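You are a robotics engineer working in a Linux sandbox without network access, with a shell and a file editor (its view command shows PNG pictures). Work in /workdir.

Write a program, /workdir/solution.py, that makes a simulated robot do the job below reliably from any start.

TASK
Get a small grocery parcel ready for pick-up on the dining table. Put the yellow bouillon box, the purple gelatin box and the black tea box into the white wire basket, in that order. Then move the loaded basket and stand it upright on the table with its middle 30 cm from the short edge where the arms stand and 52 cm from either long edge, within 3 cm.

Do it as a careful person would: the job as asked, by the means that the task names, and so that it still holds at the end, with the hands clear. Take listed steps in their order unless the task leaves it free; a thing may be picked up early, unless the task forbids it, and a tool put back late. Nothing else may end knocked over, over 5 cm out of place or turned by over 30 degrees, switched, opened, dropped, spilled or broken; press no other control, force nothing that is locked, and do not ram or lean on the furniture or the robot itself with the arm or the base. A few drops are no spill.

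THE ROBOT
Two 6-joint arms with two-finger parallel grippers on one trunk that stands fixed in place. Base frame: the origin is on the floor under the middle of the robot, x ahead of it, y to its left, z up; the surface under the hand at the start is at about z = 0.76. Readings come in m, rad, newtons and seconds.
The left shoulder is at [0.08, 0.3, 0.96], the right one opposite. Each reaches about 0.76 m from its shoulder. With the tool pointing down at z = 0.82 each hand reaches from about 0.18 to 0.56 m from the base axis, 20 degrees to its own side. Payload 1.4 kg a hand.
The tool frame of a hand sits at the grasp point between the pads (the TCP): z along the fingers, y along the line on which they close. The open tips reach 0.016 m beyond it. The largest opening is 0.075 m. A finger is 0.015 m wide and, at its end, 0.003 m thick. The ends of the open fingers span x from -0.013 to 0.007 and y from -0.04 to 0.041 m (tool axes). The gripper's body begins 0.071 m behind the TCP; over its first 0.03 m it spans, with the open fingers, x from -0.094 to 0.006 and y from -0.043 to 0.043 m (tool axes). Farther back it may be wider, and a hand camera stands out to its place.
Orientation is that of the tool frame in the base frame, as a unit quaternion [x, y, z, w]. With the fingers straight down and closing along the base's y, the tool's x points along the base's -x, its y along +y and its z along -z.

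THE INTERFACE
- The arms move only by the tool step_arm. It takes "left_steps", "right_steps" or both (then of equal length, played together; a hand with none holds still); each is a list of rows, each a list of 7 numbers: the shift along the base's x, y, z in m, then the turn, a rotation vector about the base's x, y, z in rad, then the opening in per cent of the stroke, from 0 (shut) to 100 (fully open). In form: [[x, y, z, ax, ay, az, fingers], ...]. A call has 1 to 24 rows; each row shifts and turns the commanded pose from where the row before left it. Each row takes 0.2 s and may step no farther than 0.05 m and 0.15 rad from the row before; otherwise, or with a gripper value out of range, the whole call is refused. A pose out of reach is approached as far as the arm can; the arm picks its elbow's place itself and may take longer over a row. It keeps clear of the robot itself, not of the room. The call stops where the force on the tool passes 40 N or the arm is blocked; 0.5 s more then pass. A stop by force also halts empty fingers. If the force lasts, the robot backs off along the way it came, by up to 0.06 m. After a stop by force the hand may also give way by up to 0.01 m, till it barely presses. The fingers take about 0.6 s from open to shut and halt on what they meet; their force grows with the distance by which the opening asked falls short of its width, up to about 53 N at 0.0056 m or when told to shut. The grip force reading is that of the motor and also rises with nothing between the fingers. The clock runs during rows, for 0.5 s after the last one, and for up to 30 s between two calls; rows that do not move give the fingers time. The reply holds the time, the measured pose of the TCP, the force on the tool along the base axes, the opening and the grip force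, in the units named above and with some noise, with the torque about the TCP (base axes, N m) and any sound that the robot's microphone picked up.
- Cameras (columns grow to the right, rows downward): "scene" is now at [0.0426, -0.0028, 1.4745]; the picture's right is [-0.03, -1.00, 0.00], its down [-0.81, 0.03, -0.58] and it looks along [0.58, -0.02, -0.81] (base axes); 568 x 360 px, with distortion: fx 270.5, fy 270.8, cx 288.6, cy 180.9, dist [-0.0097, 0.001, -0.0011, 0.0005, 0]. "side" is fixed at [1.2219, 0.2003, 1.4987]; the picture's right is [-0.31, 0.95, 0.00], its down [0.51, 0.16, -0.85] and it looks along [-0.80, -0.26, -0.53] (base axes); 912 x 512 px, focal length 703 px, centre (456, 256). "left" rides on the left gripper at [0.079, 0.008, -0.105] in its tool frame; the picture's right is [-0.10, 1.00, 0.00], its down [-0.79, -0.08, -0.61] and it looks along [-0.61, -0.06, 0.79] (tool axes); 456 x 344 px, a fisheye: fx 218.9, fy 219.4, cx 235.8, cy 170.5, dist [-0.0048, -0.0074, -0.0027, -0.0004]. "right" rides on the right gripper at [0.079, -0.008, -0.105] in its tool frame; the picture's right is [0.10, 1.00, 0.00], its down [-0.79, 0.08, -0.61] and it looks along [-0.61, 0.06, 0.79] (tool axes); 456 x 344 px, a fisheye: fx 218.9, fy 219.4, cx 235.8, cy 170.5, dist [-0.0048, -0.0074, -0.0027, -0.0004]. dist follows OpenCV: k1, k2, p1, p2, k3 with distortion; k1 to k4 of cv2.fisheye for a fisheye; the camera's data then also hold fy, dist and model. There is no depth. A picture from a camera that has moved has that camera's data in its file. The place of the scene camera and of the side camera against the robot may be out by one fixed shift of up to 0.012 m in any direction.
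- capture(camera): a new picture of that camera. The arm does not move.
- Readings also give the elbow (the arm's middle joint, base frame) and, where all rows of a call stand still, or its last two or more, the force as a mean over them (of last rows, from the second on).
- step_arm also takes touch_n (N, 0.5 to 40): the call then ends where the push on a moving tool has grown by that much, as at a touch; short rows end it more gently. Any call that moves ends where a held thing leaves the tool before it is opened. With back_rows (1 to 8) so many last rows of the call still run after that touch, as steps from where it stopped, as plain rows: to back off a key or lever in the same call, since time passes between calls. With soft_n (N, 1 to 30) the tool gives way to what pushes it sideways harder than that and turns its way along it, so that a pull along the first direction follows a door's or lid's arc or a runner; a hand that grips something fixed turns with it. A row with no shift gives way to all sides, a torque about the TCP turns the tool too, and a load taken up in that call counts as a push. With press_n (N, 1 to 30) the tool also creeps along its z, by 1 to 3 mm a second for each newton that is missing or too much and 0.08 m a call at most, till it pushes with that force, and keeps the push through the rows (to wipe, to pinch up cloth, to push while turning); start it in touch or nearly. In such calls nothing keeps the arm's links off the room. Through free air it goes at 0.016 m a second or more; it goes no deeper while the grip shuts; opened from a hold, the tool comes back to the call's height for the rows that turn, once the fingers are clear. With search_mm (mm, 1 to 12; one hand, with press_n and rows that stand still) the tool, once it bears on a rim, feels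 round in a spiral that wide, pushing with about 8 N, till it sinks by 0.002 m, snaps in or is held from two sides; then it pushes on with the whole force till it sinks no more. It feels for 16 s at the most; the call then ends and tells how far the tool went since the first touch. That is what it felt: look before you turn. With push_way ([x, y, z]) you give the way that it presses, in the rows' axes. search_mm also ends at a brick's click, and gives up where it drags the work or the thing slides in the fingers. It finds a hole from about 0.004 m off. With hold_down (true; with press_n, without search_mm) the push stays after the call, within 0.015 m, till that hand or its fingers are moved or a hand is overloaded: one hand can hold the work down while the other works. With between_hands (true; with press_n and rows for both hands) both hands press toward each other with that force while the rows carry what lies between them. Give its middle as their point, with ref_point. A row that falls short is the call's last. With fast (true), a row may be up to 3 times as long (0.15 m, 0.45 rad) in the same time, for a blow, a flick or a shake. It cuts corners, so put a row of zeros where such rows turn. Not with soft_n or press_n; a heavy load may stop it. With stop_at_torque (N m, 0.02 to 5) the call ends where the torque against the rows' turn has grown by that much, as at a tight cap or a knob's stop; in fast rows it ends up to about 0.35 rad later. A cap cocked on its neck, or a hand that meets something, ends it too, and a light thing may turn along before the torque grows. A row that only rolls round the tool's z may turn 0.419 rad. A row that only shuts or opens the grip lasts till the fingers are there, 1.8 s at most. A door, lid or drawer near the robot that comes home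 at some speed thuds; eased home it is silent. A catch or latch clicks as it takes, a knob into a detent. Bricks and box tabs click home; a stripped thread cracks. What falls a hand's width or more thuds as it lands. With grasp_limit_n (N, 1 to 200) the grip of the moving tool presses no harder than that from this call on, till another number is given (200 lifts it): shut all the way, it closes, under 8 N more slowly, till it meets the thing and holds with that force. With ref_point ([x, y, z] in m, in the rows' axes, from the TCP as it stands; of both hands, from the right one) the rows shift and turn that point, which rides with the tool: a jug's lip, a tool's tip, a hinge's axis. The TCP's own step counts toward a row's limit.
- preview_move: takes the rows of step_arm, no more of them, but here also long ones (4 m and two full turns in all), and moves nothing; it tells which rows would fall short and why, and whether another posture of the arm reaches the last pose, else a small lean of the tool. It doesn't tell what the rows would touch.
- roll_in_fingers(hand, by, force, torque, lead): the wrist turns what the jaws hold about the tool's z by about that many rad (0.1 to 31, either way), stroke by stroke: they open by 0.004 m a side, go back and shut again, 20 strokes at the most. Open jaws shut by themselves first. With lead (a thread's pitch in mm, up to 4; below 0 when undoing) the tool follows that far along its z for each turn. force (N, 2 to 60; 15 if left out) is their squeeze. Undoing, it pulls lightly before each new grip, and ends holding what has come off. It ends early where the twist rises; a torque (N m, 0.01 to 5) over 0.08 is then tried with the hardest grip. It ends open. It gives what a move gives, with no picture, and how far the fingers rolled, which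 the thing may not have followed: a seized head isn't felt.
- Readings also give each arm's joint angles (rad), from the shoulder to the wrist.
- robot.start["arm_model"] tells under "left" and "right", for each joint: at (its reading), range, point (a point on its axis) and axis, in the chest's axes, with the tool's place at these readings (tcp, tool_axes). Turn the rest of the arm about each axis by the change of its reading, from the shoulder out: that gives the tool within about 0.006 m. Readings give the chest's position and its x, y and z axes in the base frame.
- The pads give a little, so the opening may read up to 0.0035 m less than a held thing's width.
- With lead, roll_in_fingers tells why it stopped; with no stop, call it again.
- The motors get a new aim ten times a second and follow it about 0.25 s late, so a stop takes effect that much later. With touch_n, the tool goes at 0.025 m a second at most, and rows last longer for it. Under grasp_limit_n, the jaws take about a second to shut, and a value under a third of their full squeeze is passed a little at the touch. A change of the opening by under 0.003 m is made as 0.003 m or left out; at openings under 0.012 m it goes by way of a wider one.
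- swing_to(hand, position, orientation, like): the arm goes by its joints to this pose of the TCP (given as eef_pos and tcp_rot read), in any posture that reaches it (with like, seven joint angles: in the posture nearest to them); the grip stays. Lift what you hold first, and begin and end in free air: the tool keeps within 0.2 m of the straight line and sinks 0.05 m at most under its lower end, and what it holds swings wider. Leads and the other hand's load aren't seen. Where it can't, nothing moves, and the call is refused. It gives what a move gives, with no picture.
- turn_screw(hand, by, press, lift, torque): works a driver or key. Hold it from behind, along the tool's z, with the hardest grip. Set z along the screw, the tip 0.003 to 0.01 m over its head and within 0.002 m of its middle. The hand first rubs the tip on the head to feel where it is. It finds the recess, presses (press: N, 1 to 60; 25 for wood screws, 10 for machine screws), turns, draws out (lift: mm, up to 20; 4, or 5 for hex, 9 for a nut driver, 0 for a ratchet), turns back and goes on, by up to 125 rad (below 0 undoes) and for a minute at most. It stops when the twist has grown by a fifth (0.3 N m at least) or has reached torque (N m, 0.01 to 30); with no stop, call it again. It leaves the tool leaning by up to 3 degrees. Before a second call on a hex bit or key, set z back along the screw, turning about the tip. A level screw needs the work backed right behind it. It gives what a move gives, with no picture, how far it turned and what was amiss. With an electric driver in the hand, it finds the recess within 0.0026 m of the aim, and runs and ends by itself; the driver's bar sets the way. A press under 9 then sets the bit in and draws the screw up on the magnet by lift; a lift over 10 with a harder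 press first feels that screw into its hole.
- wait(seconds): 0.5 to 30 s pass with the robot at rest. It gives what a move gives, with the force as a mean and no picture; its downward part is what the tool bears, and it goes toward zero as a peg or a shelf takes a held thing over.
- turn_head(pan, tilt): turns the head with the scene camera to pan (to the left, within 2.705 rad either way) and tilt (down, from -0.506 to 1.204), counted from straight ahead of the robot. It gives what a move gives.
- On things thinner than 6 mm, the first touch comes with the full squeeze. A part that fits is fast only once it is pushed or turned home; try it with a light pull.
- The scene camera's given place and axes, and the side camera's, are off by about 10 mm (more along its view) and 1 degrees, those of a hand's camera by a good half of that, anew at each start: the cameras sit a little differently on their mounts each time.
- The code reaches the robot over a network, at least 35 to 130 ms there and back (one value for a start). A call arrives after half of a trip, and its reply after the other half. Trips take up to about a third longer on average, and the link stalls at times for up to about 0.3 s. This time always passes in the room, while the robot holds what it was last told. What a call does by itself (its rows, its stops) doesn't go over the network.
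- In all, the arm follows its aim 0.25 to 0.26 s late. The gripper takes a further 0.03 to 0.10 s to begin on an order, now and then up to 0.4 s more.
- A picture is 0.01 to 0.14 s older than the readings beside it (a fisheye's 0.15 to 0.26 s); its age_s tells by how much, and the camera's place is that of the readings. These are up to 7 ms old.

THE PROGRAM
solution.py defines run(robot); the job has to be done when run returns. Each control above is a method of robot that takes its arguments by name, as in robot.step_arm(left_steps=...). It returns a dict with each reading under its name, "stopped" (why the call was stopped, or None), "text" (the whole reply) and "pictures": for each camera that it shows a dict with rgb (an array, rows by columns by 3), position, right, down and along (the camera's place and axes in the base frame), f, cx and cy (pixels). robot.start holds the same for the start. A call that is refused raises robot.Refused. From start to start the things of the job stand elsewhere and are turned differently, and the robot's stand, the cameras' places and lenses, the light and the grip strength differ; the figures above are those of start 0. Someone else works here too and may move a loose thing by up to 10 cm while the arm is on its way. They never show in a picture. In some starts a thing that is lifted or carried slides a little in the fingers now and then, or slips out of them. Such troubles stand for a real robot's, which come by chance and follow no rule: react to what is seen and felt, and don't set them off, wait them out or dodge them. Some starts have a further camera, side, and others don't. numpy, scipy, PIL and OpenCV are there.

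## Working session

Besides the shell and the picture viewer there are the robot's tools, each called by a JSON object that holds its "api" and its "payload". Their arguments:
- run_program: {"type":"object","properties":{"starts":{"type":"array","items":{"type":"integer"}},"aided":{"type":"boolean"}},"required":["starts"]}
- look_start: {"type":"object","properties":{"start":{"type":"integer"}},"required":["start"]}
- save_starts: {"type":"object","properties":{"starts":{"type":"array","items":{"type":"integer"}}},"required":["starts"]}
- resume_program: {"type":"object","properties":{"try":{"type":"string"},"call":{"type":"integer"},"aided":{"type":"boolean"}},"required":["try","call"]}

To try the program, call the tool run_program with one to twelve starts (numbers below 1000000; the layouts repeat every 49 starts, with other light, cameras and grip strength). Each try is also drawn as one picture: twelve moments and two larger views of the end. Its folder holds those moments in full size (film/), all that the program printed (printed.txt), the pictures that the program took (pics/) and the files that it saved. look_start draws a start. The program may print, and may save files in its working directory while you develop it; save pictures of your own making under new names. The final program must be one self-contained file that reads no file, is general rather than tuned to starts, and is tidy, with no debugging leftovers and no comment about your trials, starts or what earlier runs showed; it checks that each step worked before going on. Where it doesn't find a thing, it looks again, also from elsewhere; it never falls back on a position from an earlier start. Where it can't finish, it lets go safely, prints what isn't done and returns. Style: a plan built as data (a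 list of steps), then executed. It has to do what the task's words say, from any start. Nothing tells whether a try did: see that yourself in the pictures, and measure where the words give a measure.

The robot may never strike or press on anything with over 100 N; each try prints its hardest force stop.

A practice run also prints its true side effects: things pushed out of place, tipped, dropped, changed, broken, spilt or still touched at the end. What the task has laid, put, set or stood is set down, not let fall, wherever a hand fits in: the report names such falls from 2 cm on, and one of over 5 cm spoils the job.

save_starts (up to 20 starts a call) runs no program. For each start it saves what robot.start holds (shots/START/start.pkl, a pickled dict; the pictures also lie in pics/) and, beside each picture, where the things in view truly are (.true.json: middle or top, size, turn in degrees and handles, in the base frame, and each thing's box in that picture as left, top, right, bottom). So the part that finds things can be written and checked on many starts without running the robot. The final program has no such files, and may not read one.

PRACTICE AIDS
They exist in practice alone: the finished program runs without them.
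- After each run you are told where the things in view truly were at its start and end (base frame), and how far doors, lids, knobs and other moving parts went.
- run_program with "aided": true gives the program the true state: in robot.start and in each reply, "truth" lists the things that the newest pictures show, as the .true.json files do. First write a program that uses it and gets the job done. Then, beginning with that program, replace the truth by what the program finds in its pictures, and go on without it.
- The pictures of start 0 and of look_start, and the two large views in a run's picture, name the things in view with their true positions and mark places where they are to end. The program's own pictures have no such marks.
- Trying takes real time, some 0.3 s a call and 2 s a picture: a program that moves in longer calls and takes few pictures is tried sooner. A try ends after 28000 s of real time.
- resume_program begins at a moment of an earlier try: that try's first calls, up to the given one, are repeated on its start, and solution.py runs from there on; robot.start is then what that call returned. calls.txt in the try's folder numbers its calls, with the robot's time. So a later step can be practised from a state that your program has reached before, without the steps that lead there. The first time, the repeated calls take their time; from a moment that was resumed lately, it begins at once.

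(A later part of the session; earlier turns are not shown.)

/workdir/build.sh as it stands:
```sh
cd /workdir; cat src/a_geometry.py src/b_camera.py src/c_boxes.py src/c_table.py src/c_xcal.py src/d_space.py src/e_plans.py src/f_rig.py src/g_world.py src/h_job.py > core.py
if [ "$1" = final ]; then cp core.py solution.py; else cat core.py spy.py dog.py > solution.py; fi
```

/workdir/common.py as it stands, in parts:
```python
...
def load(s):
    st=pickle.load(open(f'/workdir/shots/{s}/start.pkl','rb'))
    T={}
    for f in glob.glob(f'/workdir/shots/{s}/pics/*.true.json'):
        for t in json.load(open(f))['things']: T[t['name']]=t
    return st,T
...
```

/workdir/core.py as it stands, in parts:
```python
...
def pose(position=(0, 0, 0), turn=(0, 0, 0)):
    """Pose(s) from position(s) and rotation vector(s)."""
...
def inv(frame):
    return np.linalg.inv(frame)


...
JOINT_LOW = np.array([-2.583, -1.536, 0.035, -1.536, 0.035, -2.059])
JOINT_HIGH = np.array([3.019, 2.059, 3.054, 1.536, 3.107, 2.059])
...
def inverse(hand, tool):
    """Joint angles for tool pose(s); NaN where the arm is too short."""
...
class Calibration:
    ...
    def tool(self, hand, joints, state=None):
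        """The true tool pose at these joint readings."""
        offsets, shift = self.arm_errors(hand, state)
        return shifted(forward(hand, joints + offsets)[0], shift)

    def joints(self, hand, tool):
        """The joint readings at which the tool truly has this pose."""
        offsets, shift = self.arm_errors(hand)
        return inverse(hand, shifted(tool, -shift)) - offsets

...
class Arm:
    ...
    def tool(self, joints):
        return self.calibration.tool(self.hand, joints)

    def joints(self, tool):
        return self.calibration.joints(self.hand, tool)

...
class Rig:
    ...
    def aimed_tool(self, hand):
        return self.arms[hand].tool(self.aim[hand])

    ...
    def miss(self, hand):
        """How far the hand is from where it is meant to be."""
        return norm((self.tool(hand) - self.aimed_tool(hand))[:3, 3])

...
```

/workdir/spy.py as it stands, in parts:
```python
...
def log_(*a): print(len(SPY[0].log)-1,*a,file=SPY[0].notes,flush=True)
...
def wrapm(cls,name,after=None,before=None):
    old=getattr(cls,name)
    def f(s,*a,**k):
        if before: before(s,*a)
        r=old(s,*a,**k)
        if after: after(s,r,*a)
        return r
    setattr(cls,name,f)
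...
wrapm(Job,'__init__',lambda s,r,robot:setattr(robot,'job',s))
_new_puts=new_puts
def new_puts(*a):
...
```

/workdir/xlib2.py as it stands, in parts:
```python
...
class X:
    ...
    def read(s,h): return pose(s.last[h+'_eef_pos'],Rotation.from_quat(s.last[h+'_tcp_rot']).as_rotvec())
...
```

{"api": "run_program", "payload": {"starts": [995,997,998,999,1000,1001,1002,1003,1007,1008,1010,1013]}}

```text
start 995: the program ran to its end; ended at 674 s after 353 calls; force stops 0; side effects: none; picture: runs/018_start995/film.png
truly, at the start (base frame, m): bouillon box middle [0.491, 0.373, 0.796], turned -152.0 degrees; chest basket top [0.584, 0.089, 0.766], turned 0.0 degrees; box of gelatin middle [0.43, -0.073, 0.797], turned -120.0 degrees; box of black tea middle [0.602, -0.235, 0.797], turned 48.0 degrees; freezer basket middle [0.584, 0.089, 0.845], turned 0.0 degrees; dining table top [1.36, -0.02, 0.76], turned -90.0 degrees
truly, at the end (base frame, m): bouillon box middle [0.679, -0.131, 0.802], turned 124.0 degrees; chest basket top [0.642, -0.021, 0.766], turned 1.0 degrees; box of gelatin middle [0.619, -0.049, 0.803], turned 81.0 degrees; box of black tea middle [0.661, 0.071, 0.803], turned 95.0 degrees; freezer basket middle [0.642, -0.021, 0.845], turned 1.0 degrees; dining table top [1.36, -0.02, 0.76], turned -90.0 degrees
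the tea box in the basket: things are not seen where they were
the tea box in the basket: things are not seen where they were
Done: the three boxes are in the basket, and it stands at the pick-up place.

start 997: the program ran to its end; ended at 458 s after 251 calls; force stops 0; side effects: none; picture: runs/018_start997/film.png
truly, at the start (base frame, m): bouillon box middle [0.417, 0.268, 0.796], turned -104.0 degrees; chest basket top [0.486, 0.013, 0.766], turned 0.0 degrees; box of gelatin middle [0.414, -0.398, 0.797], turned -113.0 degrees; box of black tea middle [0.544, -0.421, 0.797], turned 106.0 degrees; freezer basket middle [0.486, 0.013, 0.845], turned 0.0 degrees; dining table top [1.36, -0.02, 0.76], turned -90.0 degrees
truly, at the end (base frame, m): bouillon box middle [0.664, 0.08, 0.802], turned -110.0 degrees; chest basket top [0.642, -0.024, 0.766], turned 0.0 degrees; box of gelatin middle [0.609, 0.007, 0.803], turned -75.0 degrees; box of black tea middle [0.649, -0.097, 0.803], turned 114.0 degrees; freezer basket middle [0.642, -0.024, 0.845], turned 0.0 degrees; dining table top [1.36, -0.02, 0.76], turned -90.0 degrees
the bouillon box in the basket: stopped in row 7 (left hand): the held thing left the tool; the commanded pose is now the measured one
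Done: the three boxes are in the basket, and it stands at the pick-up place.

start 998: the program ran to its end; ended at 295 s after 183 calls; force stops 0; side effects: none; picture: runs/018_start998/film.png
truly, at the start (base frame, m): bouillon box middle [0.536, 0.225, 0.796], turned 95.0 degrees; chest basket top [0.608, -0.029, 0.766], turned 0.0 degrees; box of gelatin middle [0.519, -0.422, 0.797], turned 76.0 degrees; box of black tea middle [0.69, -0.488, 0.797], turned -167.0 degrees; freezer basket middle [0.608, -0.029, 0.845], turned 0.0 degrees; dining table top [1.41, -0.02, 0.76], turned -90.0 degrees
truly, at the end (base frame, m): bouillon box middle [0.652, -0.099, 0.802], turned 123.0 degrees; chest basket top [0.608, -0.029, 0.766], turned 0.0 degrees; box of gelatin middle [0.575, -0.136, 0.803], turned -175.0 degrees; box of black tea middle [0.69, -0.488, 0.797], turned -167.0 degrees; freezer basket middle [0.608, -0.029, 0.845], turned 0.0 degrees; dining table top [1.41, -0.02, 0.76], turned -90.0 degrees
the tea box in the basket: the fingers did not get down beside it
the tea box in the basket: there is no free way for the right arm
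the tea box in the basket: there is no free way for the right arm
the tea box in the basket: there is no free way for the right arm
the tea box in the basket: there is no free way for the right arm
the tea box in the basket: there is no free way for the right arm
the tea box in the basket: there is no free way for the right arm
the tea box in the basket: there is no free way for the right arm
the tea box in the basket: there is no free way for the right arm
the tea box in the basket: there is no free way for the right arm
the tea box in the basket: there is no free way for the right arm
the tea box in the basket: there is no free way for the right arm
the tea box in the basket: there is no free way for the right arm
the tea box in the basket: there is no free way for the right arm
the tea box in the basket: there is no free way for the right arm
the tea box in the basket: there is no free way for the right arm
the tea box in the basket: there is no free way for the right arm
the tea box in the basket: there is no free way for the right arm
the tea box in the basket: there is no free way for the right arm
the tea box in the basket: there is no free way for the right arm
the hands clear: there is no free way for the right arm
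the hands clear: there is no free way for the right arm
the hands clear: there is no free way for the right arm
Not done: the tea box in the basket; the loaded basket at the pick-up place

start 999: the program ran to its end; ended at 360 s after 209 calls; force stops 0; side effects: none; picture: runs/018_start999/film.png
truly, at the start (base frame, m): bouillon box middle [0.434, 0.459, 0.796], turned 72.0 degrees; chest basket top [0.404, 0.101, 0.766], turned 0.0 degrees; box of gelatin middle [0.43, -0.285, 0.797], turned 140.0 degrees; box of black tea middle [0.492, -0.175, 0.797], turned -172.0 degrees; freezer basket middle [0.404, 0.101, 0.845], turned 0.0 degrees; dining table top [1.31, -0.02, 0.76], turned -90.0 degrees
truly, at the end (base frame, m): bouillon box middle [0.628, 0.094, 0.802], turned 58.0 degrees; chest basket top [0.59, -0.02, 0.766], turned 0.0 degrees; box of gelatin middle [0.623, -0.124, 0.803], turned -59.0 degrees; box of black tea middle [0.569, -0.006, 0.803], turned 120.0 degrees; freezer basket middle [0.59, -0.02, 0.845], turned 0.0 degrees; dining table top [1.31, -0.02, 0.76], turned -90.0 degrees
Done: the three boxes are in the basket, and it stands at the pick-up place.

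start 1000: the program ran to its end; ended at 372 s after 212 calls; force stops 0; side effects: none; picture: runs/018_start1000/film.png
truly, at the start (base frame, m): bouillon box middle [0.373, 0.215, 0.796], turned 140.0 degrees; chest basket top [0.483, -0.035, 0.766], turned 0.0 degrees; box of gelatin middle [0.428, -0.435, 0.797], turned 98.0 degrees; box of black tea middle [0.632, -0.45, 0.797], turned -1.0 degrees; freezer basket middle [0.483, -0.035, 0.845], turned 0.0 degrees; dining table top [1.31, 0.03, 0.76], turned -90.0 degrees
truly, at the end (base frame, m): bouillon box middle [0.585, -0.085, 0.802], turned 89.0 degrees; chest basket top [0.593, 0.026, 0.766], turned 0.0 degrees; box of gelatin middle [0.625, 0.0, 0.803], turned -41.0 degrees; box of black tea middle [0.593, 0.118, 0.803], turned 84.0 degrees; freezer basket middle [0.593, 0.026, 0.845], turned 0.0 degrees; dining table top [1.31, 0.03, 0.76], turned -90.0 degrees
Done: the three boxes are in the basket, and it stands at the pick-up place.

start 1001: the program ran to its end; ended at 364 s after 216 calls; force stops 0; side effects: none; picture: runs/018_start1001/film.png
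truly, at the start (base frame, m): bouillon box middle [0.436, 0.37, 0.796], turned -178.0 degrees; chest basket top [0.577, -0.035, 0.766], turned 0.0 degrees; box of gelatin middle [0.465, -0.437, 0.797], turned 37.0 degrees; box of black tea middle [0.588, -0.33, 0.797], turned -117.0 degrees; freezer basket middle [0.577, -0.035, 0.845], turned 0.0 degrees; dining table top [1.41, 0.03, 0.76], turned -90.0 degrees
truly, at the end (base frame, m): bouillon box middle [0.706, -0.009, 0.802], turned 114.0 degrees; chest basket top [0.69, 0.027, 0.766], turned 0.0 degrees; box of gelatin middle [0.661, -0.084, 0.803], turned 9.0 degrees; box of black tea middle [0.707, 0.119, 0.803], turned -117.0 degrees; freezer basket middle [0.69, 0.027, 0.845], turned 0.0 degrees; dining table top [1.41, 0.03, 0.76], turned -90.0 degrees
Done: the three boxes are in the basket, and it stands at the pick-up place.

start 1002: the program ran to its end; ended at 398 s after 229 calls; force stops 0; side effects: none; picture: runs/018_start1002/film.png
truly, at the start (base frame, m): bouillon box middle [0.567, 0.07, 0.796], turned 24.0 degrees; chest basket top [0.521, -0.213, 0.766], turned 0.0 degrees; box of gelatin middle [0.463, -0.533, 0.797], turned 4.0 degrees; box of black tea middle [0.711, -0.522, 0.797], turned 13.0 degrees; freezer basket middle [0.521, -0.213, 0.845], turned 0.0 degrees; dining table top [1.36, -0.07, 0.76], turned -90.0 degrees
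truly, at the end (base frame, m): bouillon box middle [0.611, -0.176, 0.802], turned -90.0 degrees; chest basket top [0.642, -0.068, 0.766], turned 0.0 degrees; box of gelatin middle [0.68, 0.029, 0.803], turned 51.0 degrees; box of black tea middle [0.668, -0.102, 0.803], turned -71.0 degrees; freezer basket middle [0.642, -0.068, 0.845], turned 0.0 degrees; dining table top [1.36, -0.07, 0.76], turned -90.0 degrees
the gelatin box in the basket: things are not seen where they were
Done: the three boxes are in the basket, and it stands at the pick-up place.

start 1003: the program ran to its end; ended at 343 s after 201 calls; force stops 0; side effects: none; picture: runs/018_start1003/film.png
truly, at the start (base frame, m): bouillon box middle [0.537, 0.392, 0.796], turned 95.0 degrees; chest basket top [0.523, -0.006, 0.766], turned 0.0 degrees; box of gelatin middle [0.441, -0.396, 0.797], turned -47.0 degrees; box of black tea middle [0.672, -0.315, 0.797], turned 29.0 degrees; freezer basket middle [0.523, -0.006, 0.845], turned 0.0 degrees
truly, at the end (base frame, m): bouillon box middle [0.716, -0.084, 0.802], turned -57.0 degrees; chest basket top [0.689, -0.024, 0.766], turned 0.0 degrees; box of gelatin middle [0.657, -0.138, 0.803], turned -1.0 degrees; box of black tea middle [0.695, 0.062, 0.803], turned 70.0 degrees; freezer basket middle [0.689, -0.024, 0.845], turned 0.0 degrees; dining table top [1.41, -0.02, 0.76], turned -90.0 degrees
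Done: the three boxes are in the basket, and it stands at the pick-up place.

start 1007: the program ran to its end; ended at 367 s after 223 calls; force stops 0; side effects: none; picture: runs/018_start1007/film.png
truly, at the start (base frame, m): bouillon box middle [0.476, 0.339, 0.796], turned 74.0 degrees; chest basket top [0.534, -0.018, 0.766], turned 0.0 degrees; box of gelatin middle [0.539, -0.378, 0.797], turned -128.0 degrees; box of black tea middle [0.719, -0.282, 0.797], turned -20.0 degrees; freezer basket middle [0.534, -0.018, 0.845], turned 0.0 degrees
truly, at the end (base frame, m): bouillon box middle [0.683, -0.054, 0.802], turned -79.0 degrees; chest basket top [0.644, -0.022, 0.766], turned 0.0 degrees; box of gelatin middle [0.615, -0.136, 0.803], turned 180.0 degrees; box of black tea middle [0.635, 0.068, 0.803], turned 84.0 degrees; freezer basket middle [0.644, -0.022, 0.845], turned 0.0 degrees; dining table top [1.36, -0.02, 0.76], turned -90.0 degrees
Done: the three boxes are in the basket, and it stands at the pick-up place.

start 1008: the program ran to its end; ended at 431 s after 258 calls; force stops 0; side effects: bouillon box was let fall 4 cm into its place; picture: runs/018_start1008/film.png
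truly, at the start (base frame, m): bouillon box middle [0.526, 0.423, 0.796], turned -98.0 degrees; chest basket top [0.463, 0.024, 0.766], turned 0.0 degrees; box of gelatin middle [0.447, -0.237, 0.797], turned 104.0 degrees; box of black tea middle [0.611, -0.307, 0.797], turned -175.0 degrees; freezer basket middle [0.463, 0.024, 0.845], turned 0.0 degrees; dining table top [1.41, 0.03, 0.76], turned -90.0 degrees
truly, at the end (base frame, m): bouillon box middle [0.688, 0.158, 0.802], turned 0.0 degrees; chest basket top [0.693, 0.029, 0.766], turned 0.0 degrees; box of gelatin middle [0.744, -0.084, 0.803], turned -58.0 degrees; box of black tea middle [0.694, 0.051, 0.803], turned -88.0 degrees; freezer basket middle [0.693, 0.029, 0.845], turned 0.0 degrees; dining table top [1.41, 0.03, 0.76], turned -90.0 degrees
the bouillon box in the basket: stopped in row 4 (left hand): the held thing left the tool; the commanded pose is now the measured one
the bouillon box in the basket: stopped in row 15 (left hand): the held thing left the tool; the commanded pose is now the measured one
Done: the three boxes are in the basket, and it stands at the pick-up place.

start 1010: the program ran to its end; ended at 362 s after 209 calls; force stops 0; side effects: none; picture: runs/018_start1010/film.png
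truly, at the start (base frame, m): bouillon box middle [0.373, 0.338, 0.796], turned 141.0 degrees; chest basket top [0.509, -0.013, 0.766], turned 0.0 degrees; box of gelatin middle [0.345, -0.292, 0.797], turned 83.0 degrees; box of black tea middle [0.483, -0.366, 0.797], turned 108.0 degrees; freezer basket middle [0.509, -0.013, 0.845], turned 0.0 degrees
truly, at the end (base frame, m): bouillon box middle [0.645, 0.096, 0.802], turned 51.0 degrees; chest basket top [0.594, -0.023, 0.766], turned 0.0 degrees; box of gelatin middle [0.56, 0.041, 0.803], turned 101.0 degrees; box of black tea middle [0.596, -0.076, 0.803], turned -81.0 degrees; freezer basket middle [0.594, -0.023, 0.845], turned 0.0 degrees; dining table top [1.31, -0.02, 0.76], turned -90.0 degrees
Done: the three boxes are in the basket, and it stands at the pick-up place.

start 1013: the program ran to its end; ended at 384 s after 213 calls; force stops 0; side effects: none; picture: runs/018_start1013/film.png
truly, at the start (base frame, m): bouillon box middle [0.392, 0.149, 0.796], turned 102.0 degrees; chest basket top [0.472, -0.115, 0.766], turned 0.0 degrees; box of gelatin middle [0.499, -0.423, 0.797], turned 118.0 degrees; box of black tea middle [0.698, -0.409, 0.797], turned -160.0 degrees; freezer basket middle [0.472, -0.115, 0.845], turned 0.0 degrees; dining table top [1.36, 0.03, 0.76], turned -90.0 degrees
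truly, at the end (base frame, m): bouillon box middle [0.617, -0.079, 0.802], turned 83.0 degrees; chest basket top [0.641, 0.028, 0.766], turned 0.0 degrees; box of gelatin middle [0.669, -0.017, 0.803], turned -82.0 degrees; box of black tea middle [0.646, 0.12, 0.803], turned -113.0 degrees; freezer basket middle [0.641, 0.028, 0.845], turned 0.0 degrees; dining table top [1.36, 0.03, 0.76], turned -90.0 degrees
Done: the three boxes are in the basket, and it stands at the pick-up place.
```

View /workdir/runs/018_start998/film.png

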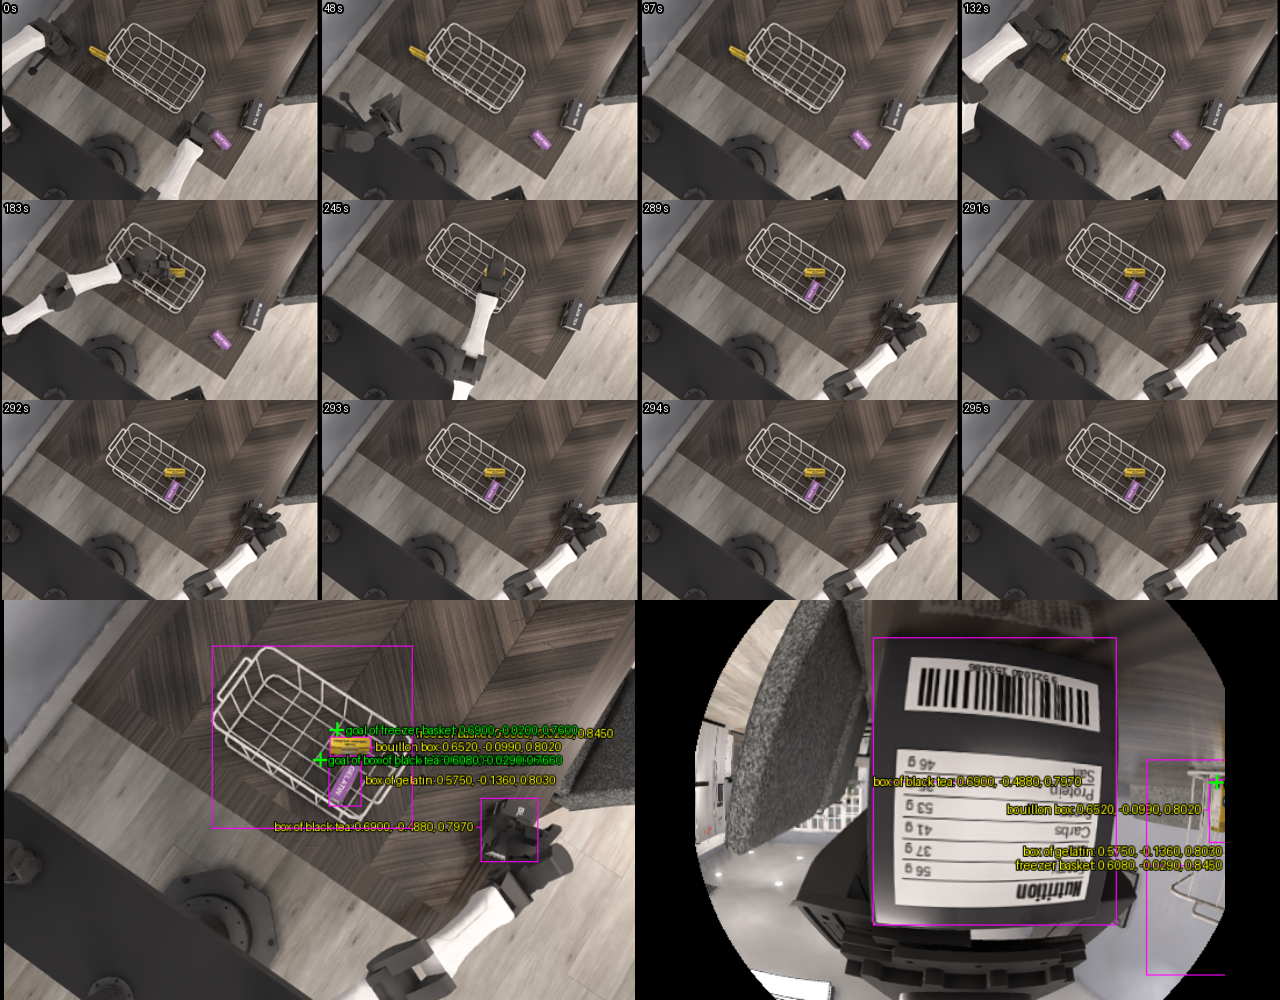

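```bash
cd /workdir; cat pv.py; sed -n '140,183p' runs/018_start998/calls.txt | tr '\n' ';'; echo; echo; sed -n '50,135p' runs/018_start1008/calls.txt | tr '\n' ';'; ls runs/018_start1008 runs/018_start1008/pics | head -30
```

```text
from common import *
import sys
def pic(run,i):
    caps=[int(l.split()[0]) for l in open(f'runs/{run}/calls.txt') if 'capture' in l]
    return [f for f in sorted(glob.glob(f'runs/{run}/pics/*.png')) if '/000_' not in f][caps.index(i)]
ims=[]
for a in sys.argv[3:]:
    s,i=a.split(':'); im=cv2.imread(pic(f'{sys.argv[1]}_start{s}',int(i)))[:,:,::-1].copy(); cv2.putText(im,a,(5,15),0,.5,(0,255,0),1); ims.append(im)
save('m.png',grid(ims,int(sys.argv[2])))
140 261.7 s step_arm;141 261.8 s capture;142 262.4 s capture;143 266.7 s step_arm;144 266.8 s capture;145 269.6 s step_arm;146 271.8 s step_arm;147 271.9 s capture;148 272.1 s capture;149 276.0 s step_arm;150 277.0 s step_arm;151 277.1 s capture;152 277.3 s capture;153 279.8 s step_arm;154 281.1 s step_arm;155 282.1 s step_arm;156 283.1 s step_arm;157 285.2 s step_arm;158 286.2 s step_arm;159 287.2 s step_arm;160 288.3 s step_arm;161 288.4 s capture;162 288.7 s capture;163 289.0 s capture;164 289.3 s capture;165 289.6 s capture;166 289.9 s capture;167 290.4 s capture;168 290.7 s capture;169 290.9 s capture;170 291.2 s capture;171 291.5 s capture;172 291.8 s capture;173 292.1 s capture;174 292.4 s capture;175 292.7 s capture;176 293.0 s capture;177 293.3 s capture;178 293.6 s capture;179 293.9 s capture;180 294.2 s capture;181 294.4 s capture;182 294.7 s capture;183 295.0 s capture;

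50 113.1 s step_arm;51 116.5 s step_arm;52 116.6 s capture;53 119.6 s step_arm;54 121.8 s step_arm;55 121.8 s capture;56 122.0 s capture;57 126.9 s step_arm;58 127.9 s step_arm;59 128.8 s step_arm;60 128.9 s capture;61 129.0 s capture;62 131.1 s step_arm;63 133.0 s step_arm;64 136.0 s step_arm;65 136.1 s capture;66 138.4 s step_arm;67 138.4 s capture;68 141.3 s step_arm;69 142.5 s step_arm;70 144.3 s step_arm;71 144.3 s capture;72 148.0 s step_arm;73 151.6 s step_arm;74 152.4 s swing_to;75 153.3 s step_arm;76 153.4 s capture;77 156.8 s step_arm;78 156.9 s capture;79 160.3 s step_arm;80 163.3 s step_arm;81 163.4 s capture;82 163.5 s capture;83 168.2 s step_arm;84 169.2 s step_arm;85 170.1 s step_arm;86 170.2 s capture;87 170.3 s capture;88 171.6 s step_arm;89 173.6 s step_arm;90 176.6 s step_arm;91 176.6 s capture;92 179.5 s step_arm;93 179.5 s capture;94 182.8 s step_arm;95 186.6 s step_arm;96 190.4 s step_arm;97 192.0 s step_arm;98 192.0 s capture;99 192.2 s capture;100 193.6 s step_arm;101 193.7 s capture;102 193.8 s capture;103 196.3 s step_arm;104 197.9 s step_arm;105 197.9 s capture;106 198.1 s capture;107 201.0 s step_arm;108 201.0 s capture;109 201.2 s capture;110 204.4 s step_arm;111 205.4 s step_arm;112 206.4 s step_arm;113 207.3 s step_arm;114 207.4 s capture;115 207.6 s capture;116 213.4 s step_arm;117 214.4 s step_arm;118 214.5 s capture;119 214.6 s capture;120 219.2 s step_arm;121 223.6 s step_arm;122 224.5 s step_arm;123 226.3 s step_arm;124 226.4 s capture;125 228.9 s step_arm;126 233.1 s step_arm;127 234.1 s step_arm;128 234.8 s swing_to;129 235.8 s step_arm;130 235.9 s capture;131 236.5 s capture;132 241.1 s step_arm;133 241.2 s capture;134 243.6 s step_arm;135 245.2 s step_arm;runs/018_start1008:
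calls.txt
film
film.png
pics
printed.txt
solution.py

runs/018_start1008/pics:
000_left.json
000_left.png
000_right.json
000_right.png
000_scene.json
000_scene.png
000_side.json
000_side.png
005_scene.json
005_scene.png
006_scene.json
006_scene.png
008_left.json
008_left.png
011_left.json
011_left.png
014_left.json
014_left.png
016_left.json
016_left.png
019_left.json
```

```bash
cd /workdir && python3 pv.py 018 4 1008:65 1008:67 1008:91 1008:93 1008:99 1008:102 1008:106 1008:109 1008:115 1008:119 998:148 998:152
```

```text
(no output)
```

View /workdir/v/m.png

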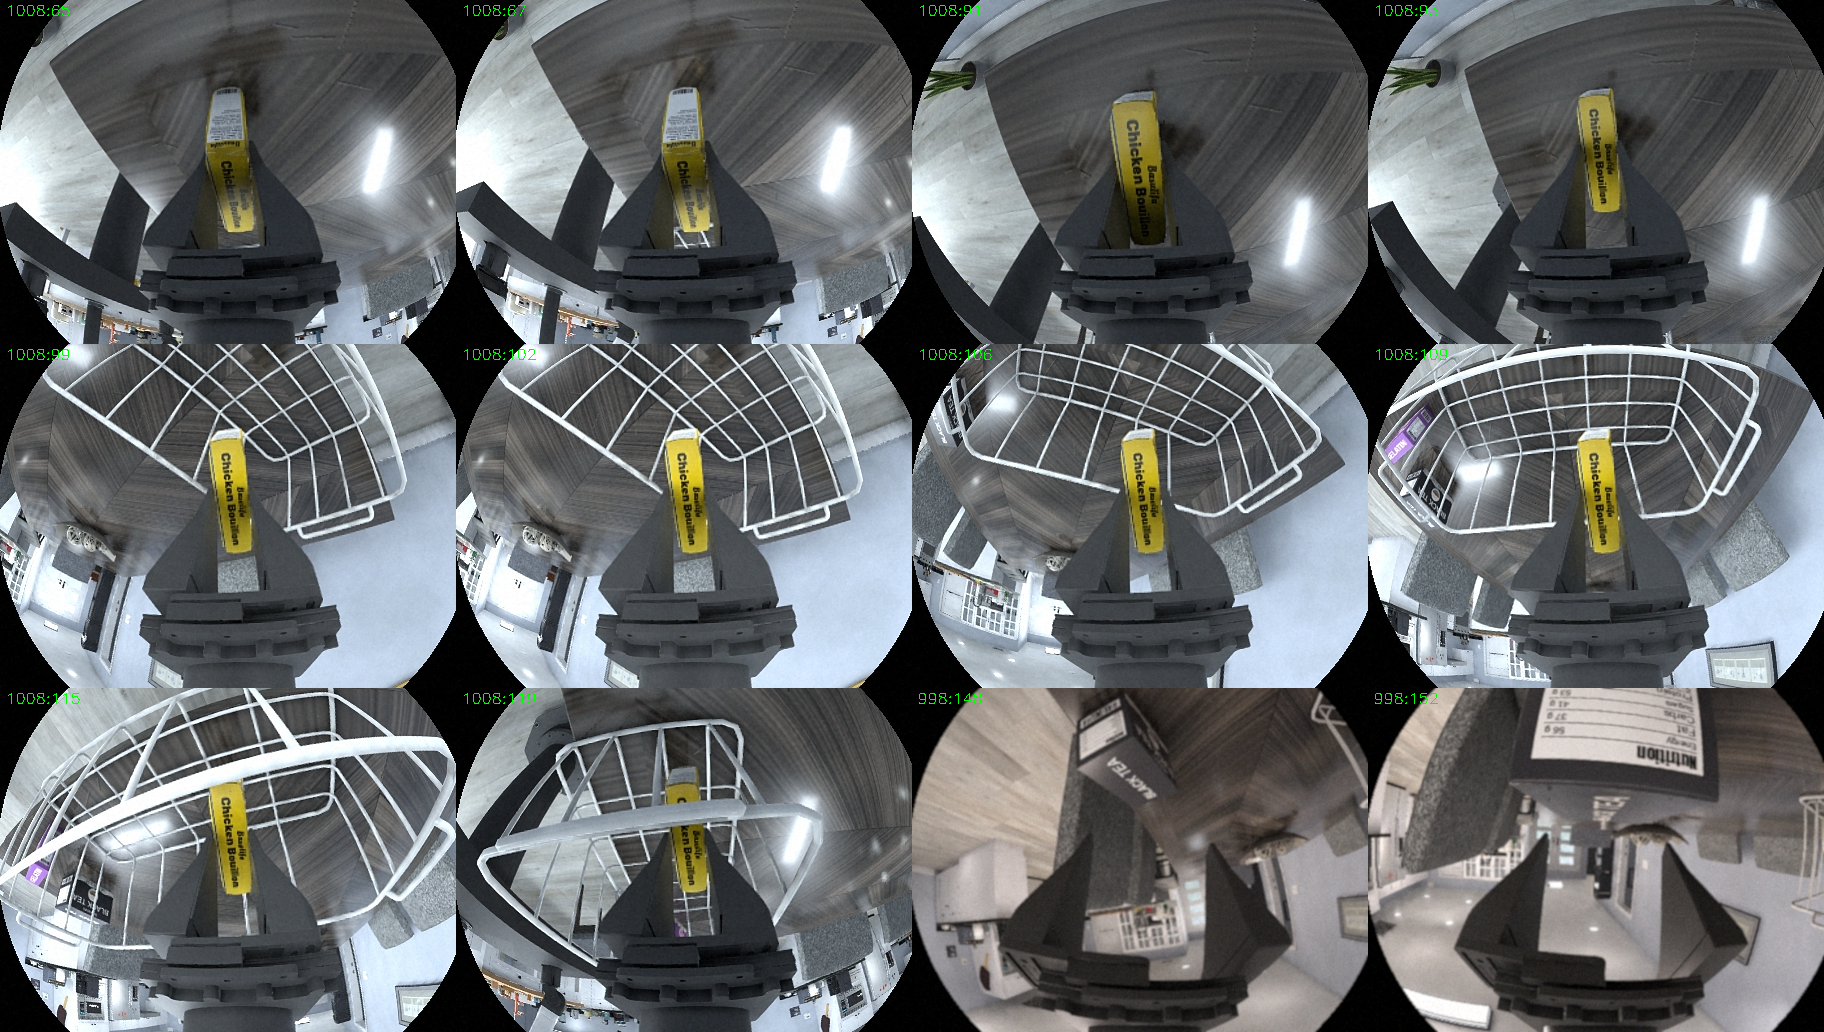

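```bash
cd /workdir && cat > t35.py <<'E'
from common import *
from core import *
import glob,json
fs=sorted(glob.glob('runs/018_start998/pics/*right.json'))
def cam(f):
    j=json.load(open(f)); return pose(j['position'],Rotation.from_matrix(np.array([j['right'],j['down'],j['along']]).T).as_rotvec())
st,_=load(0)
T0=pose(st['right_eef_pos'],Rotation.from_quat(st['right_tcp_rot']).as_rotvec())
M=inv(T0)@cam('start0/pics/000_right.json')
for f in fs[-3:]:
    T=cam(f)@inv(M); print(f[-16:],T[:3,3].round(3),'tilt',np.degrees(np.arccos(-T[2,2])).round(),inverse('right',T).round(2))
print(JOINT_LOW,JOINT_HIGH)
E
python3 t35.py; grep -h "fingers \[" runs/015_start*/notes.txt runs/017_start*/notes.txt | python3 -c "
import sys,re,numpy as np
v=[eval(l.split('fingers')[1].replace('np.float64','')) for l in sys.stdin]
m=[x[0][2] for x in v if len(x)==1 and any(abs(x[0][1]-w)<.002 for w in (.0235,.03,.065))]
print(len(m),np.sort(m)[::-1][:15])"; cat mk_ds.py ev1.py | cut -c1-240; cat ov.py | cut -c1-200
```

```text
s/167_right.json [ 0.551 -0.463  0.988] tilt 29.0 [-0.38  0.71  0.87  1.06  1.47  0.31]
s/171_right.json [ 0.613 -0.476  0.943] tilt 40.0 [-0.38  0.86  0.87  0.76  1.31  0.05]
s/175_right.json [ 0.696 -0.486  0.863] tilt 58.0 [-0.39  1.13  0.83  0.28  1.03 -0.39]
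[-2.583 -1.536  0.035 -1.536  0.035 -2.059] [3.019 2.059 3.054 1.536 3.107 2.059]
62 [5.6 5.3 4.2 4.1 4.1 4.1 4.1 3.6 3.6 3.5 3.4 3.4 3.3 3.  2.9]
from ds import *
import sys
rng=np.random.default_rng(1); out=[]
for run in sys.argv[2:]:
    if not os.path.exists(f'runs/{run}/log.pkl'): continue
    c,vs,log=views(run); S=pickle.load(open(f'runs/{run}/states.pkl','rb')) if os.path.exists(f'runs/{run}/states.pkl') else None
    for v in vs:
        if v.camera=='side' or 'freezer basket' not in {**v.truth,**{t['name']:t for t in log[0][2]['truth']}}: continue
        if S and v.i>40: c.state=S[min([j for j in S if j>v.i] or [v.i])]; v.pose=c.camera(v)
        for t in v.truth.values(): out_T=None
        B=c.basket() if S and v.i>40 else tbasket(v.truth) if 'freezer basket' in v.truth else None
        bl={n:tblock(v.truth[n]) for n in NAMES if n in v.truth and v.truth[n]['tilt']<3}
        if any(n in v.truth and v.truth[n]['tilt']>=3 for n in NAMES): continue
        for n,b in bl.items():
            if rng.random()>(.5 if 'tea' in n else .15)*(1 if v.camera in SIDE else .5): continue
            m=mask(v,v.last,c,B,[o for k,o in bl.items() if k!=n])
            f=BoxFinder(m,CARTONS[MINE[n]])
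            if f.shows(b.pose)<.5 or (v.camera in SIDE and norm(b.middle-v.pose[:3,3])>.45): continue
            a=rng.uniform(0,6.3); far=shifted(b.pose,rng.uniform(.06,.1)*np.array([np.cos(a),np.sin(a),0]))
            m.rgb=m.rgb.astype(np.uint8); m.gray=m.gray.astype(np.float16); m.depth=m.depth.astype(np.float16); m.last=None
            out.append((run,v.i,MINE[n],m,b.pose,far))
    print(run,len(out),flush=True)
pickle.dump(out,open(sys.argv[1],'wb'))
from ds import *
import sys,time
from multiprocessing import Pool
D=pickle.load(open('/tmp/ds1.pkl','rb'))
def one(k):
    run,i,n,v,T,far=D[k]; v=copy.copy(v); v.rgb=v.rgb.astype(np.float32); v.depth=v.depth.astype(np.float32); v.gray=v.rgb.mean(2)
    f=BoxFinder(v,CARTONS[n]); r=[]
    for e in (T@flat_pose(.003,-.002,.02,0),far):
        s=f.track(e,ROUGHLY); G=v.pose@s.pose; r+=[merit(s),s.likeness,s.share,norm((G-T)[:3,3]),np.degrees(abs(wrap(yaw_of(G)-yaw_of(T),np.pi)))]
    return r
if __name__=='__main__':
    K=[k for k in range(len(D)) if len(sys.argv)<2 or sys.argv[1] in D[k][2]]
    R=np.array(Pool(2).map(one,K))
    for n in CARTONS:
        for cam in (1,0):
            m=np.array([D[k][2]==n and (D[k][3].camera=='scene')==cam for k in K])
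            if not m.any(): continue
            neg=R[m&(R[:,8]>.025),5]
            print(n[:3],'scene' if cam else 'hand ',m.sum(),'pos',np.percentile(R[m,0],[0,2,5,10,50]).round(2),'neg',np.percentile(neg,[50,90,98,100]).round(2),'err',np.percentile(1000*R[m,3],[50,90,100]).round(1),np.percentile(R[m,4],[50,9
    for j in np.argsort(R[:,0])[:14]: print(K[j],D[K[j]][:3],D[K[j]][3].camera,R[j,:5].round(3))
    for j in np.argsort(-R[:,5]*(R[:,8]>.025))[:22]: print('N',K[j],D[K[j]][:3],D[K[j]][3].camera,R[j,5:].round(3),R[j,0].round(2))
from ds import *
import sys
run=sys.argv[1]; ids=list(map(int,sys.argv[2].split(','))); k=float(sys.argv[4]) if len(sys.argv)>4 else 1
c,vs,log=views(run); S=pickle.load(open(f'runs/{run}/states.pkl','rb')); ims=[]
for v in vs:
    if v.i not in ids: continue
    c.state=S[min([j for j in S if j>v.i] or [v.i])]; v.pose=c.camera(v)
    im=cv2.resize(np.clip(255*(v.rgb/255)**.7,0,255).astype(np.uint8),None,fx=k,fy=k,interpolation=cv2.INTER_CUBIC)
    for n in NAMES:
        if n in v.truth: b=tblock(v.truth[n]); outline(im,v,b.pose,b.size,k=k)
    cv2.putText(im,f'{v.i} {v.camera}',(5,15),0,.5,(0,255,0),1); ims.append(im)
save('m.png',grid(ims,int(sys.argv[3])))
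```

```bash
cd /workdir && python3 - <<'E'
s=open('spy.py').read()
s=s.replace("_new_puts=new_puts","""def _fl(s,r,p):
    for h in p:
        if len(p[h])==1 or s.miss(h)>.006: log_('      at',h[0],len(p[h]),'miss',(1000*(s.tool(h)-s.aimed_tool(h))[:3,3]).round(1),'dq',np.degrees(s.aim[h]-s.joints(h)).round(2),'sag',np.degrees(s.sag[h]).round(2),'lead',np.degrees(s.lead[h]).round(2),'q3',round(s.aim[h][2],2),s.reading[f'{h}_wrist_force'])
wrapm(Rig,'follow',_fl)
np.set_printoptions(suppress=True,linewidth=200)
_new_puts=new_puts""")
open('spy.py','w').write(s)
E
sh build.sh; python3 -c "import solution"; cat ds.py | cut -c1-220
```

```text
from common import *; from core import *
NAMES=['bouillon box','box of gelatin','box of black tea']
RUNS=[r for r in sorted(os.listdir('runs')) if r.startswith('010')]
def tblock(t): return Block(flat_pose(*t['centre'][:2],np.radians(t['yaw']),t['centre'][2]),np.array(t['size']))
MINE=dict(zip(NAMES,CARTONS))
def err(T,t):
    b=tblock(t); return np.r_[(T-b.pose)[:3,3]*1000,np.degrees(wrap(yaw_of(T)-yaw_of(b.pose),np.pi))]
def outline(im,v,T,size,col=(0,255,0),k=1):
    C=lattice([-1,1],[-1,1],[-1,1])*size/2
    for i in range(8):
        for j in range(i):
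            if (C[i]!=C[j]).sum()==1:
                px,ok=v.pixels(place(inv(v.pose)@T,np.linspace(C[i],C[j],6))); cv2.polylines(im,[np.round(((px+.5)*k-.5)*8).astype(np.int32)],False,col,1,cv2.LINE_AA,3)
def mask(v,r,cal,basket=None,others=()):
    B=[b for h in SIDE for b in Arm(h,cal).bodies(np.delete(r[h+'_joint angles'],2),r[h+'_finger_gap'])[:3 if h==v.camera else None]]
    return v.behind(B+[o.corners() for o in others],() if basket is None else wire_rods(basket))
def tbasket(T): b=T['freezer basket']; return flat_pose(*b['centre'][:2],np.radians(b['yaw']))
def ttable(t): p=t.get('top') or t['centre']; return flat_pose(p[0],p[1],np.radians(t['yaw']+90))@pose((-.72,0,0))
```

{"api": "run_program", "payload": {"starts": [998,1008,997,995], "aided": true}}

```text
start 998: the program ran to its end; ended at 443 s after 258 calls; force stops 0; side effects: none; picture: runs/019_start998/film.png
truly, at the start (base frame, m): bouillon box middle [0.536, 0.225, 0.796], turned 95.0 degrees; chest basket top [0.608, -0.029, 0.766], turned 0.0 degrees; box of gelatin middle [0.519, -0.422, 0.797], turned 76.0 degrees; box of black tea middle [0.69, -0.488, 0.797], turned -167.0 degrees; freezer basket middle [0.608, -0.029, 0.845], turned 0.0 degrees; dining table top [1.41, -0.02, 0.76], turned -90.0 degrees
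truly, at the end (base frame, m): bouillon box middle [0.731, -0.055, 0.802], turned 127.0 degrees; chest basket top [0.691, -0.023, 0.766], turned -2.0 degrees; box of gelatin middle [0.664, -0.13, 0.803], turned 8.0 degrees; box of black tea middle [0.688, 0.07, 0.803], turned -97.0 degrees; freezer basket middle [0.691, -0.023, 0.845], turned -2.0 degrees; dining table top [1.41, -0.02, 0.76], turned -90.0 degrees
the bouillon box in the basket: stopped in row 8 (left hand): the held thing left the tool; the commanded pose is now the measured one
Done: the three boxes are in the basket, and it stands at the pick-up place.
258 table (0.694,-0.021,0.760,0) basket (0.694,-0.024,0.760,-2) packed ['bou', 'tea', 'gel'] cpu 40

start 1008: the program ran to its end; ended at 394 s after 236 calls; force stops 0; side effects: none; picture: runs/019_start1008/film.png
truly, at the start (base frame, m): bouillon box middle [0.526, 0.423, 0.796], turned -98.0 degrees; chest basket top [0.463, 0.024, 0.766], turned 0.0 degrees; box of gelatin middle [0.447, -0.237, 0.797], turned 104.0 degrees; box of black tea middle [0.611, -0.307, 0.797], turned -175.0 degrees; freezer basket middle [0.463, 0.024, 0.845], turned 0.0 degrees; dining table top [1.41, 0.03, 0.76], turned -90.0 degrees
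truly, at the end (base frame, m): bouillon box middle [0.636, 0.013, 0.778], turned -86.0 degrees; chest basket top [0.695, 0.03, 0.766], turned 0.0 degrees; box of gelatin middle [0.677, 0.136, 0.803], turned 86.0 degrees; box of black tea middle [0.71, 0.007, 0.803], turned -82.0 degrees; freezer basket middle [0.695, 0.03, 0.845], turned 0.0 degrees; dining table top [1.41, 0.03, 0.76], turned -90.0 degrees
75   ! heard: thud
the bouillon box in the basket: stopped in row 5 (left hand): the held thing left the tool; the commanded pose is now the measured one
Done: the three boxes are in the basket, and it stands at the pick-up place.
236 table (0.694,0.030,0.760,0) basket (0.696,0.030,0.760,0) packed ['gel', 'tea', 'bou'] cpu 32

start 997: the program ran to its end; ended at 416 s after 218 calls; force stops 0; side effects: none; picture: runs/019_start997/film.png
truly, at the start (base frame, m): bouillon box middle [0.417, 0.268, 0.796], turned -104.0 degrees; chest basket top [0.486, 0.013, 0.766], turned 0.0 degrees; box of gelatin middle [0.414, -0.398, 0.797], turned -113.0 degrees; box of black tea middle [0.544, -0.421, 0.797], turned 106.0 degrees; freezer basket middle [0.486, 0.013, 0.845], turned 0.0 degrees; dining table top [1.36, -0.02, 0.76], turned -90.0 degrees
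truly, at the end (base frame, m): bouillon box middle [0.669, 0.083, 0.802], turned -94.0 degrees; chest basket top [0.643, -0.026, 0.766], turned 0.0 degrees; box of gelatin middle [0.605, 0.01, 0.803], turned -58.0 degrees; box of black tea middle [0.637, -0.111, 0.803], turned 111.0 degrees; freezer basket middle [0.643, -0.026, 0.845], turned 0.0 degrees; dining table top [1.36, -0.02, 0.76], turned -90.0 degrees
Done: the three boxes are in the basket, and it stands at the pick-up place.
218 table (0.642,-0.021,0.760,0) basket (0.643,-0.025,0.760,-0) packed ['bou', 'gel', 'tea'] cpu 57

start 995: the program ran to its end; ended at 413 s after 235 calls; force stops 0; side effects: none; picture: runs/019_start995/film.png
truly, at the start (base frame, m): bouillon box middle [0.491, 0.373, 0.796], turned -152.0 degrees; chest basket top [0.584, 0.089, 0.766], turned 0.0 degrees; box of gelatin middle [0.43, -0.073, 0.797], turned -120.0 degrees; box of black tea middle [0.602, -0.235, 0.797], turned 48.0 degrees; freezer basket middle [0.584, 0.089, 0.845], turned 0.0 degrees; dining table top [1.36, -0.02, 0.76], turned -90.0 degrees
truly, at the end (base frame, m): bouillon box middle [0.632, 0.089, 0.802], turned -175.0 degrees; chest basket top [0.641, -0.021, 0.766], turned 0.0 degrees; box of gelatin middle [0.64, -0.12, 0.803], turned 115.0 degrees; box of black tea middle [0.662, -0.006, 0.803], turned 59.0 degrees; freezer basket middle [0.641, -0.021, 0.845], turned 0.0 degrees; dining table top [1.36, -0.02, 0.76], turned -90.0 degrees
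Done: the three boxes are in the basket, and it stands at the pick-up place.
235 table (0.644,-0.021,0.760,0) basket (0.643,-0.020,0.760,0) packed ['bou', 'gel', 'tea'] cpu 41
```

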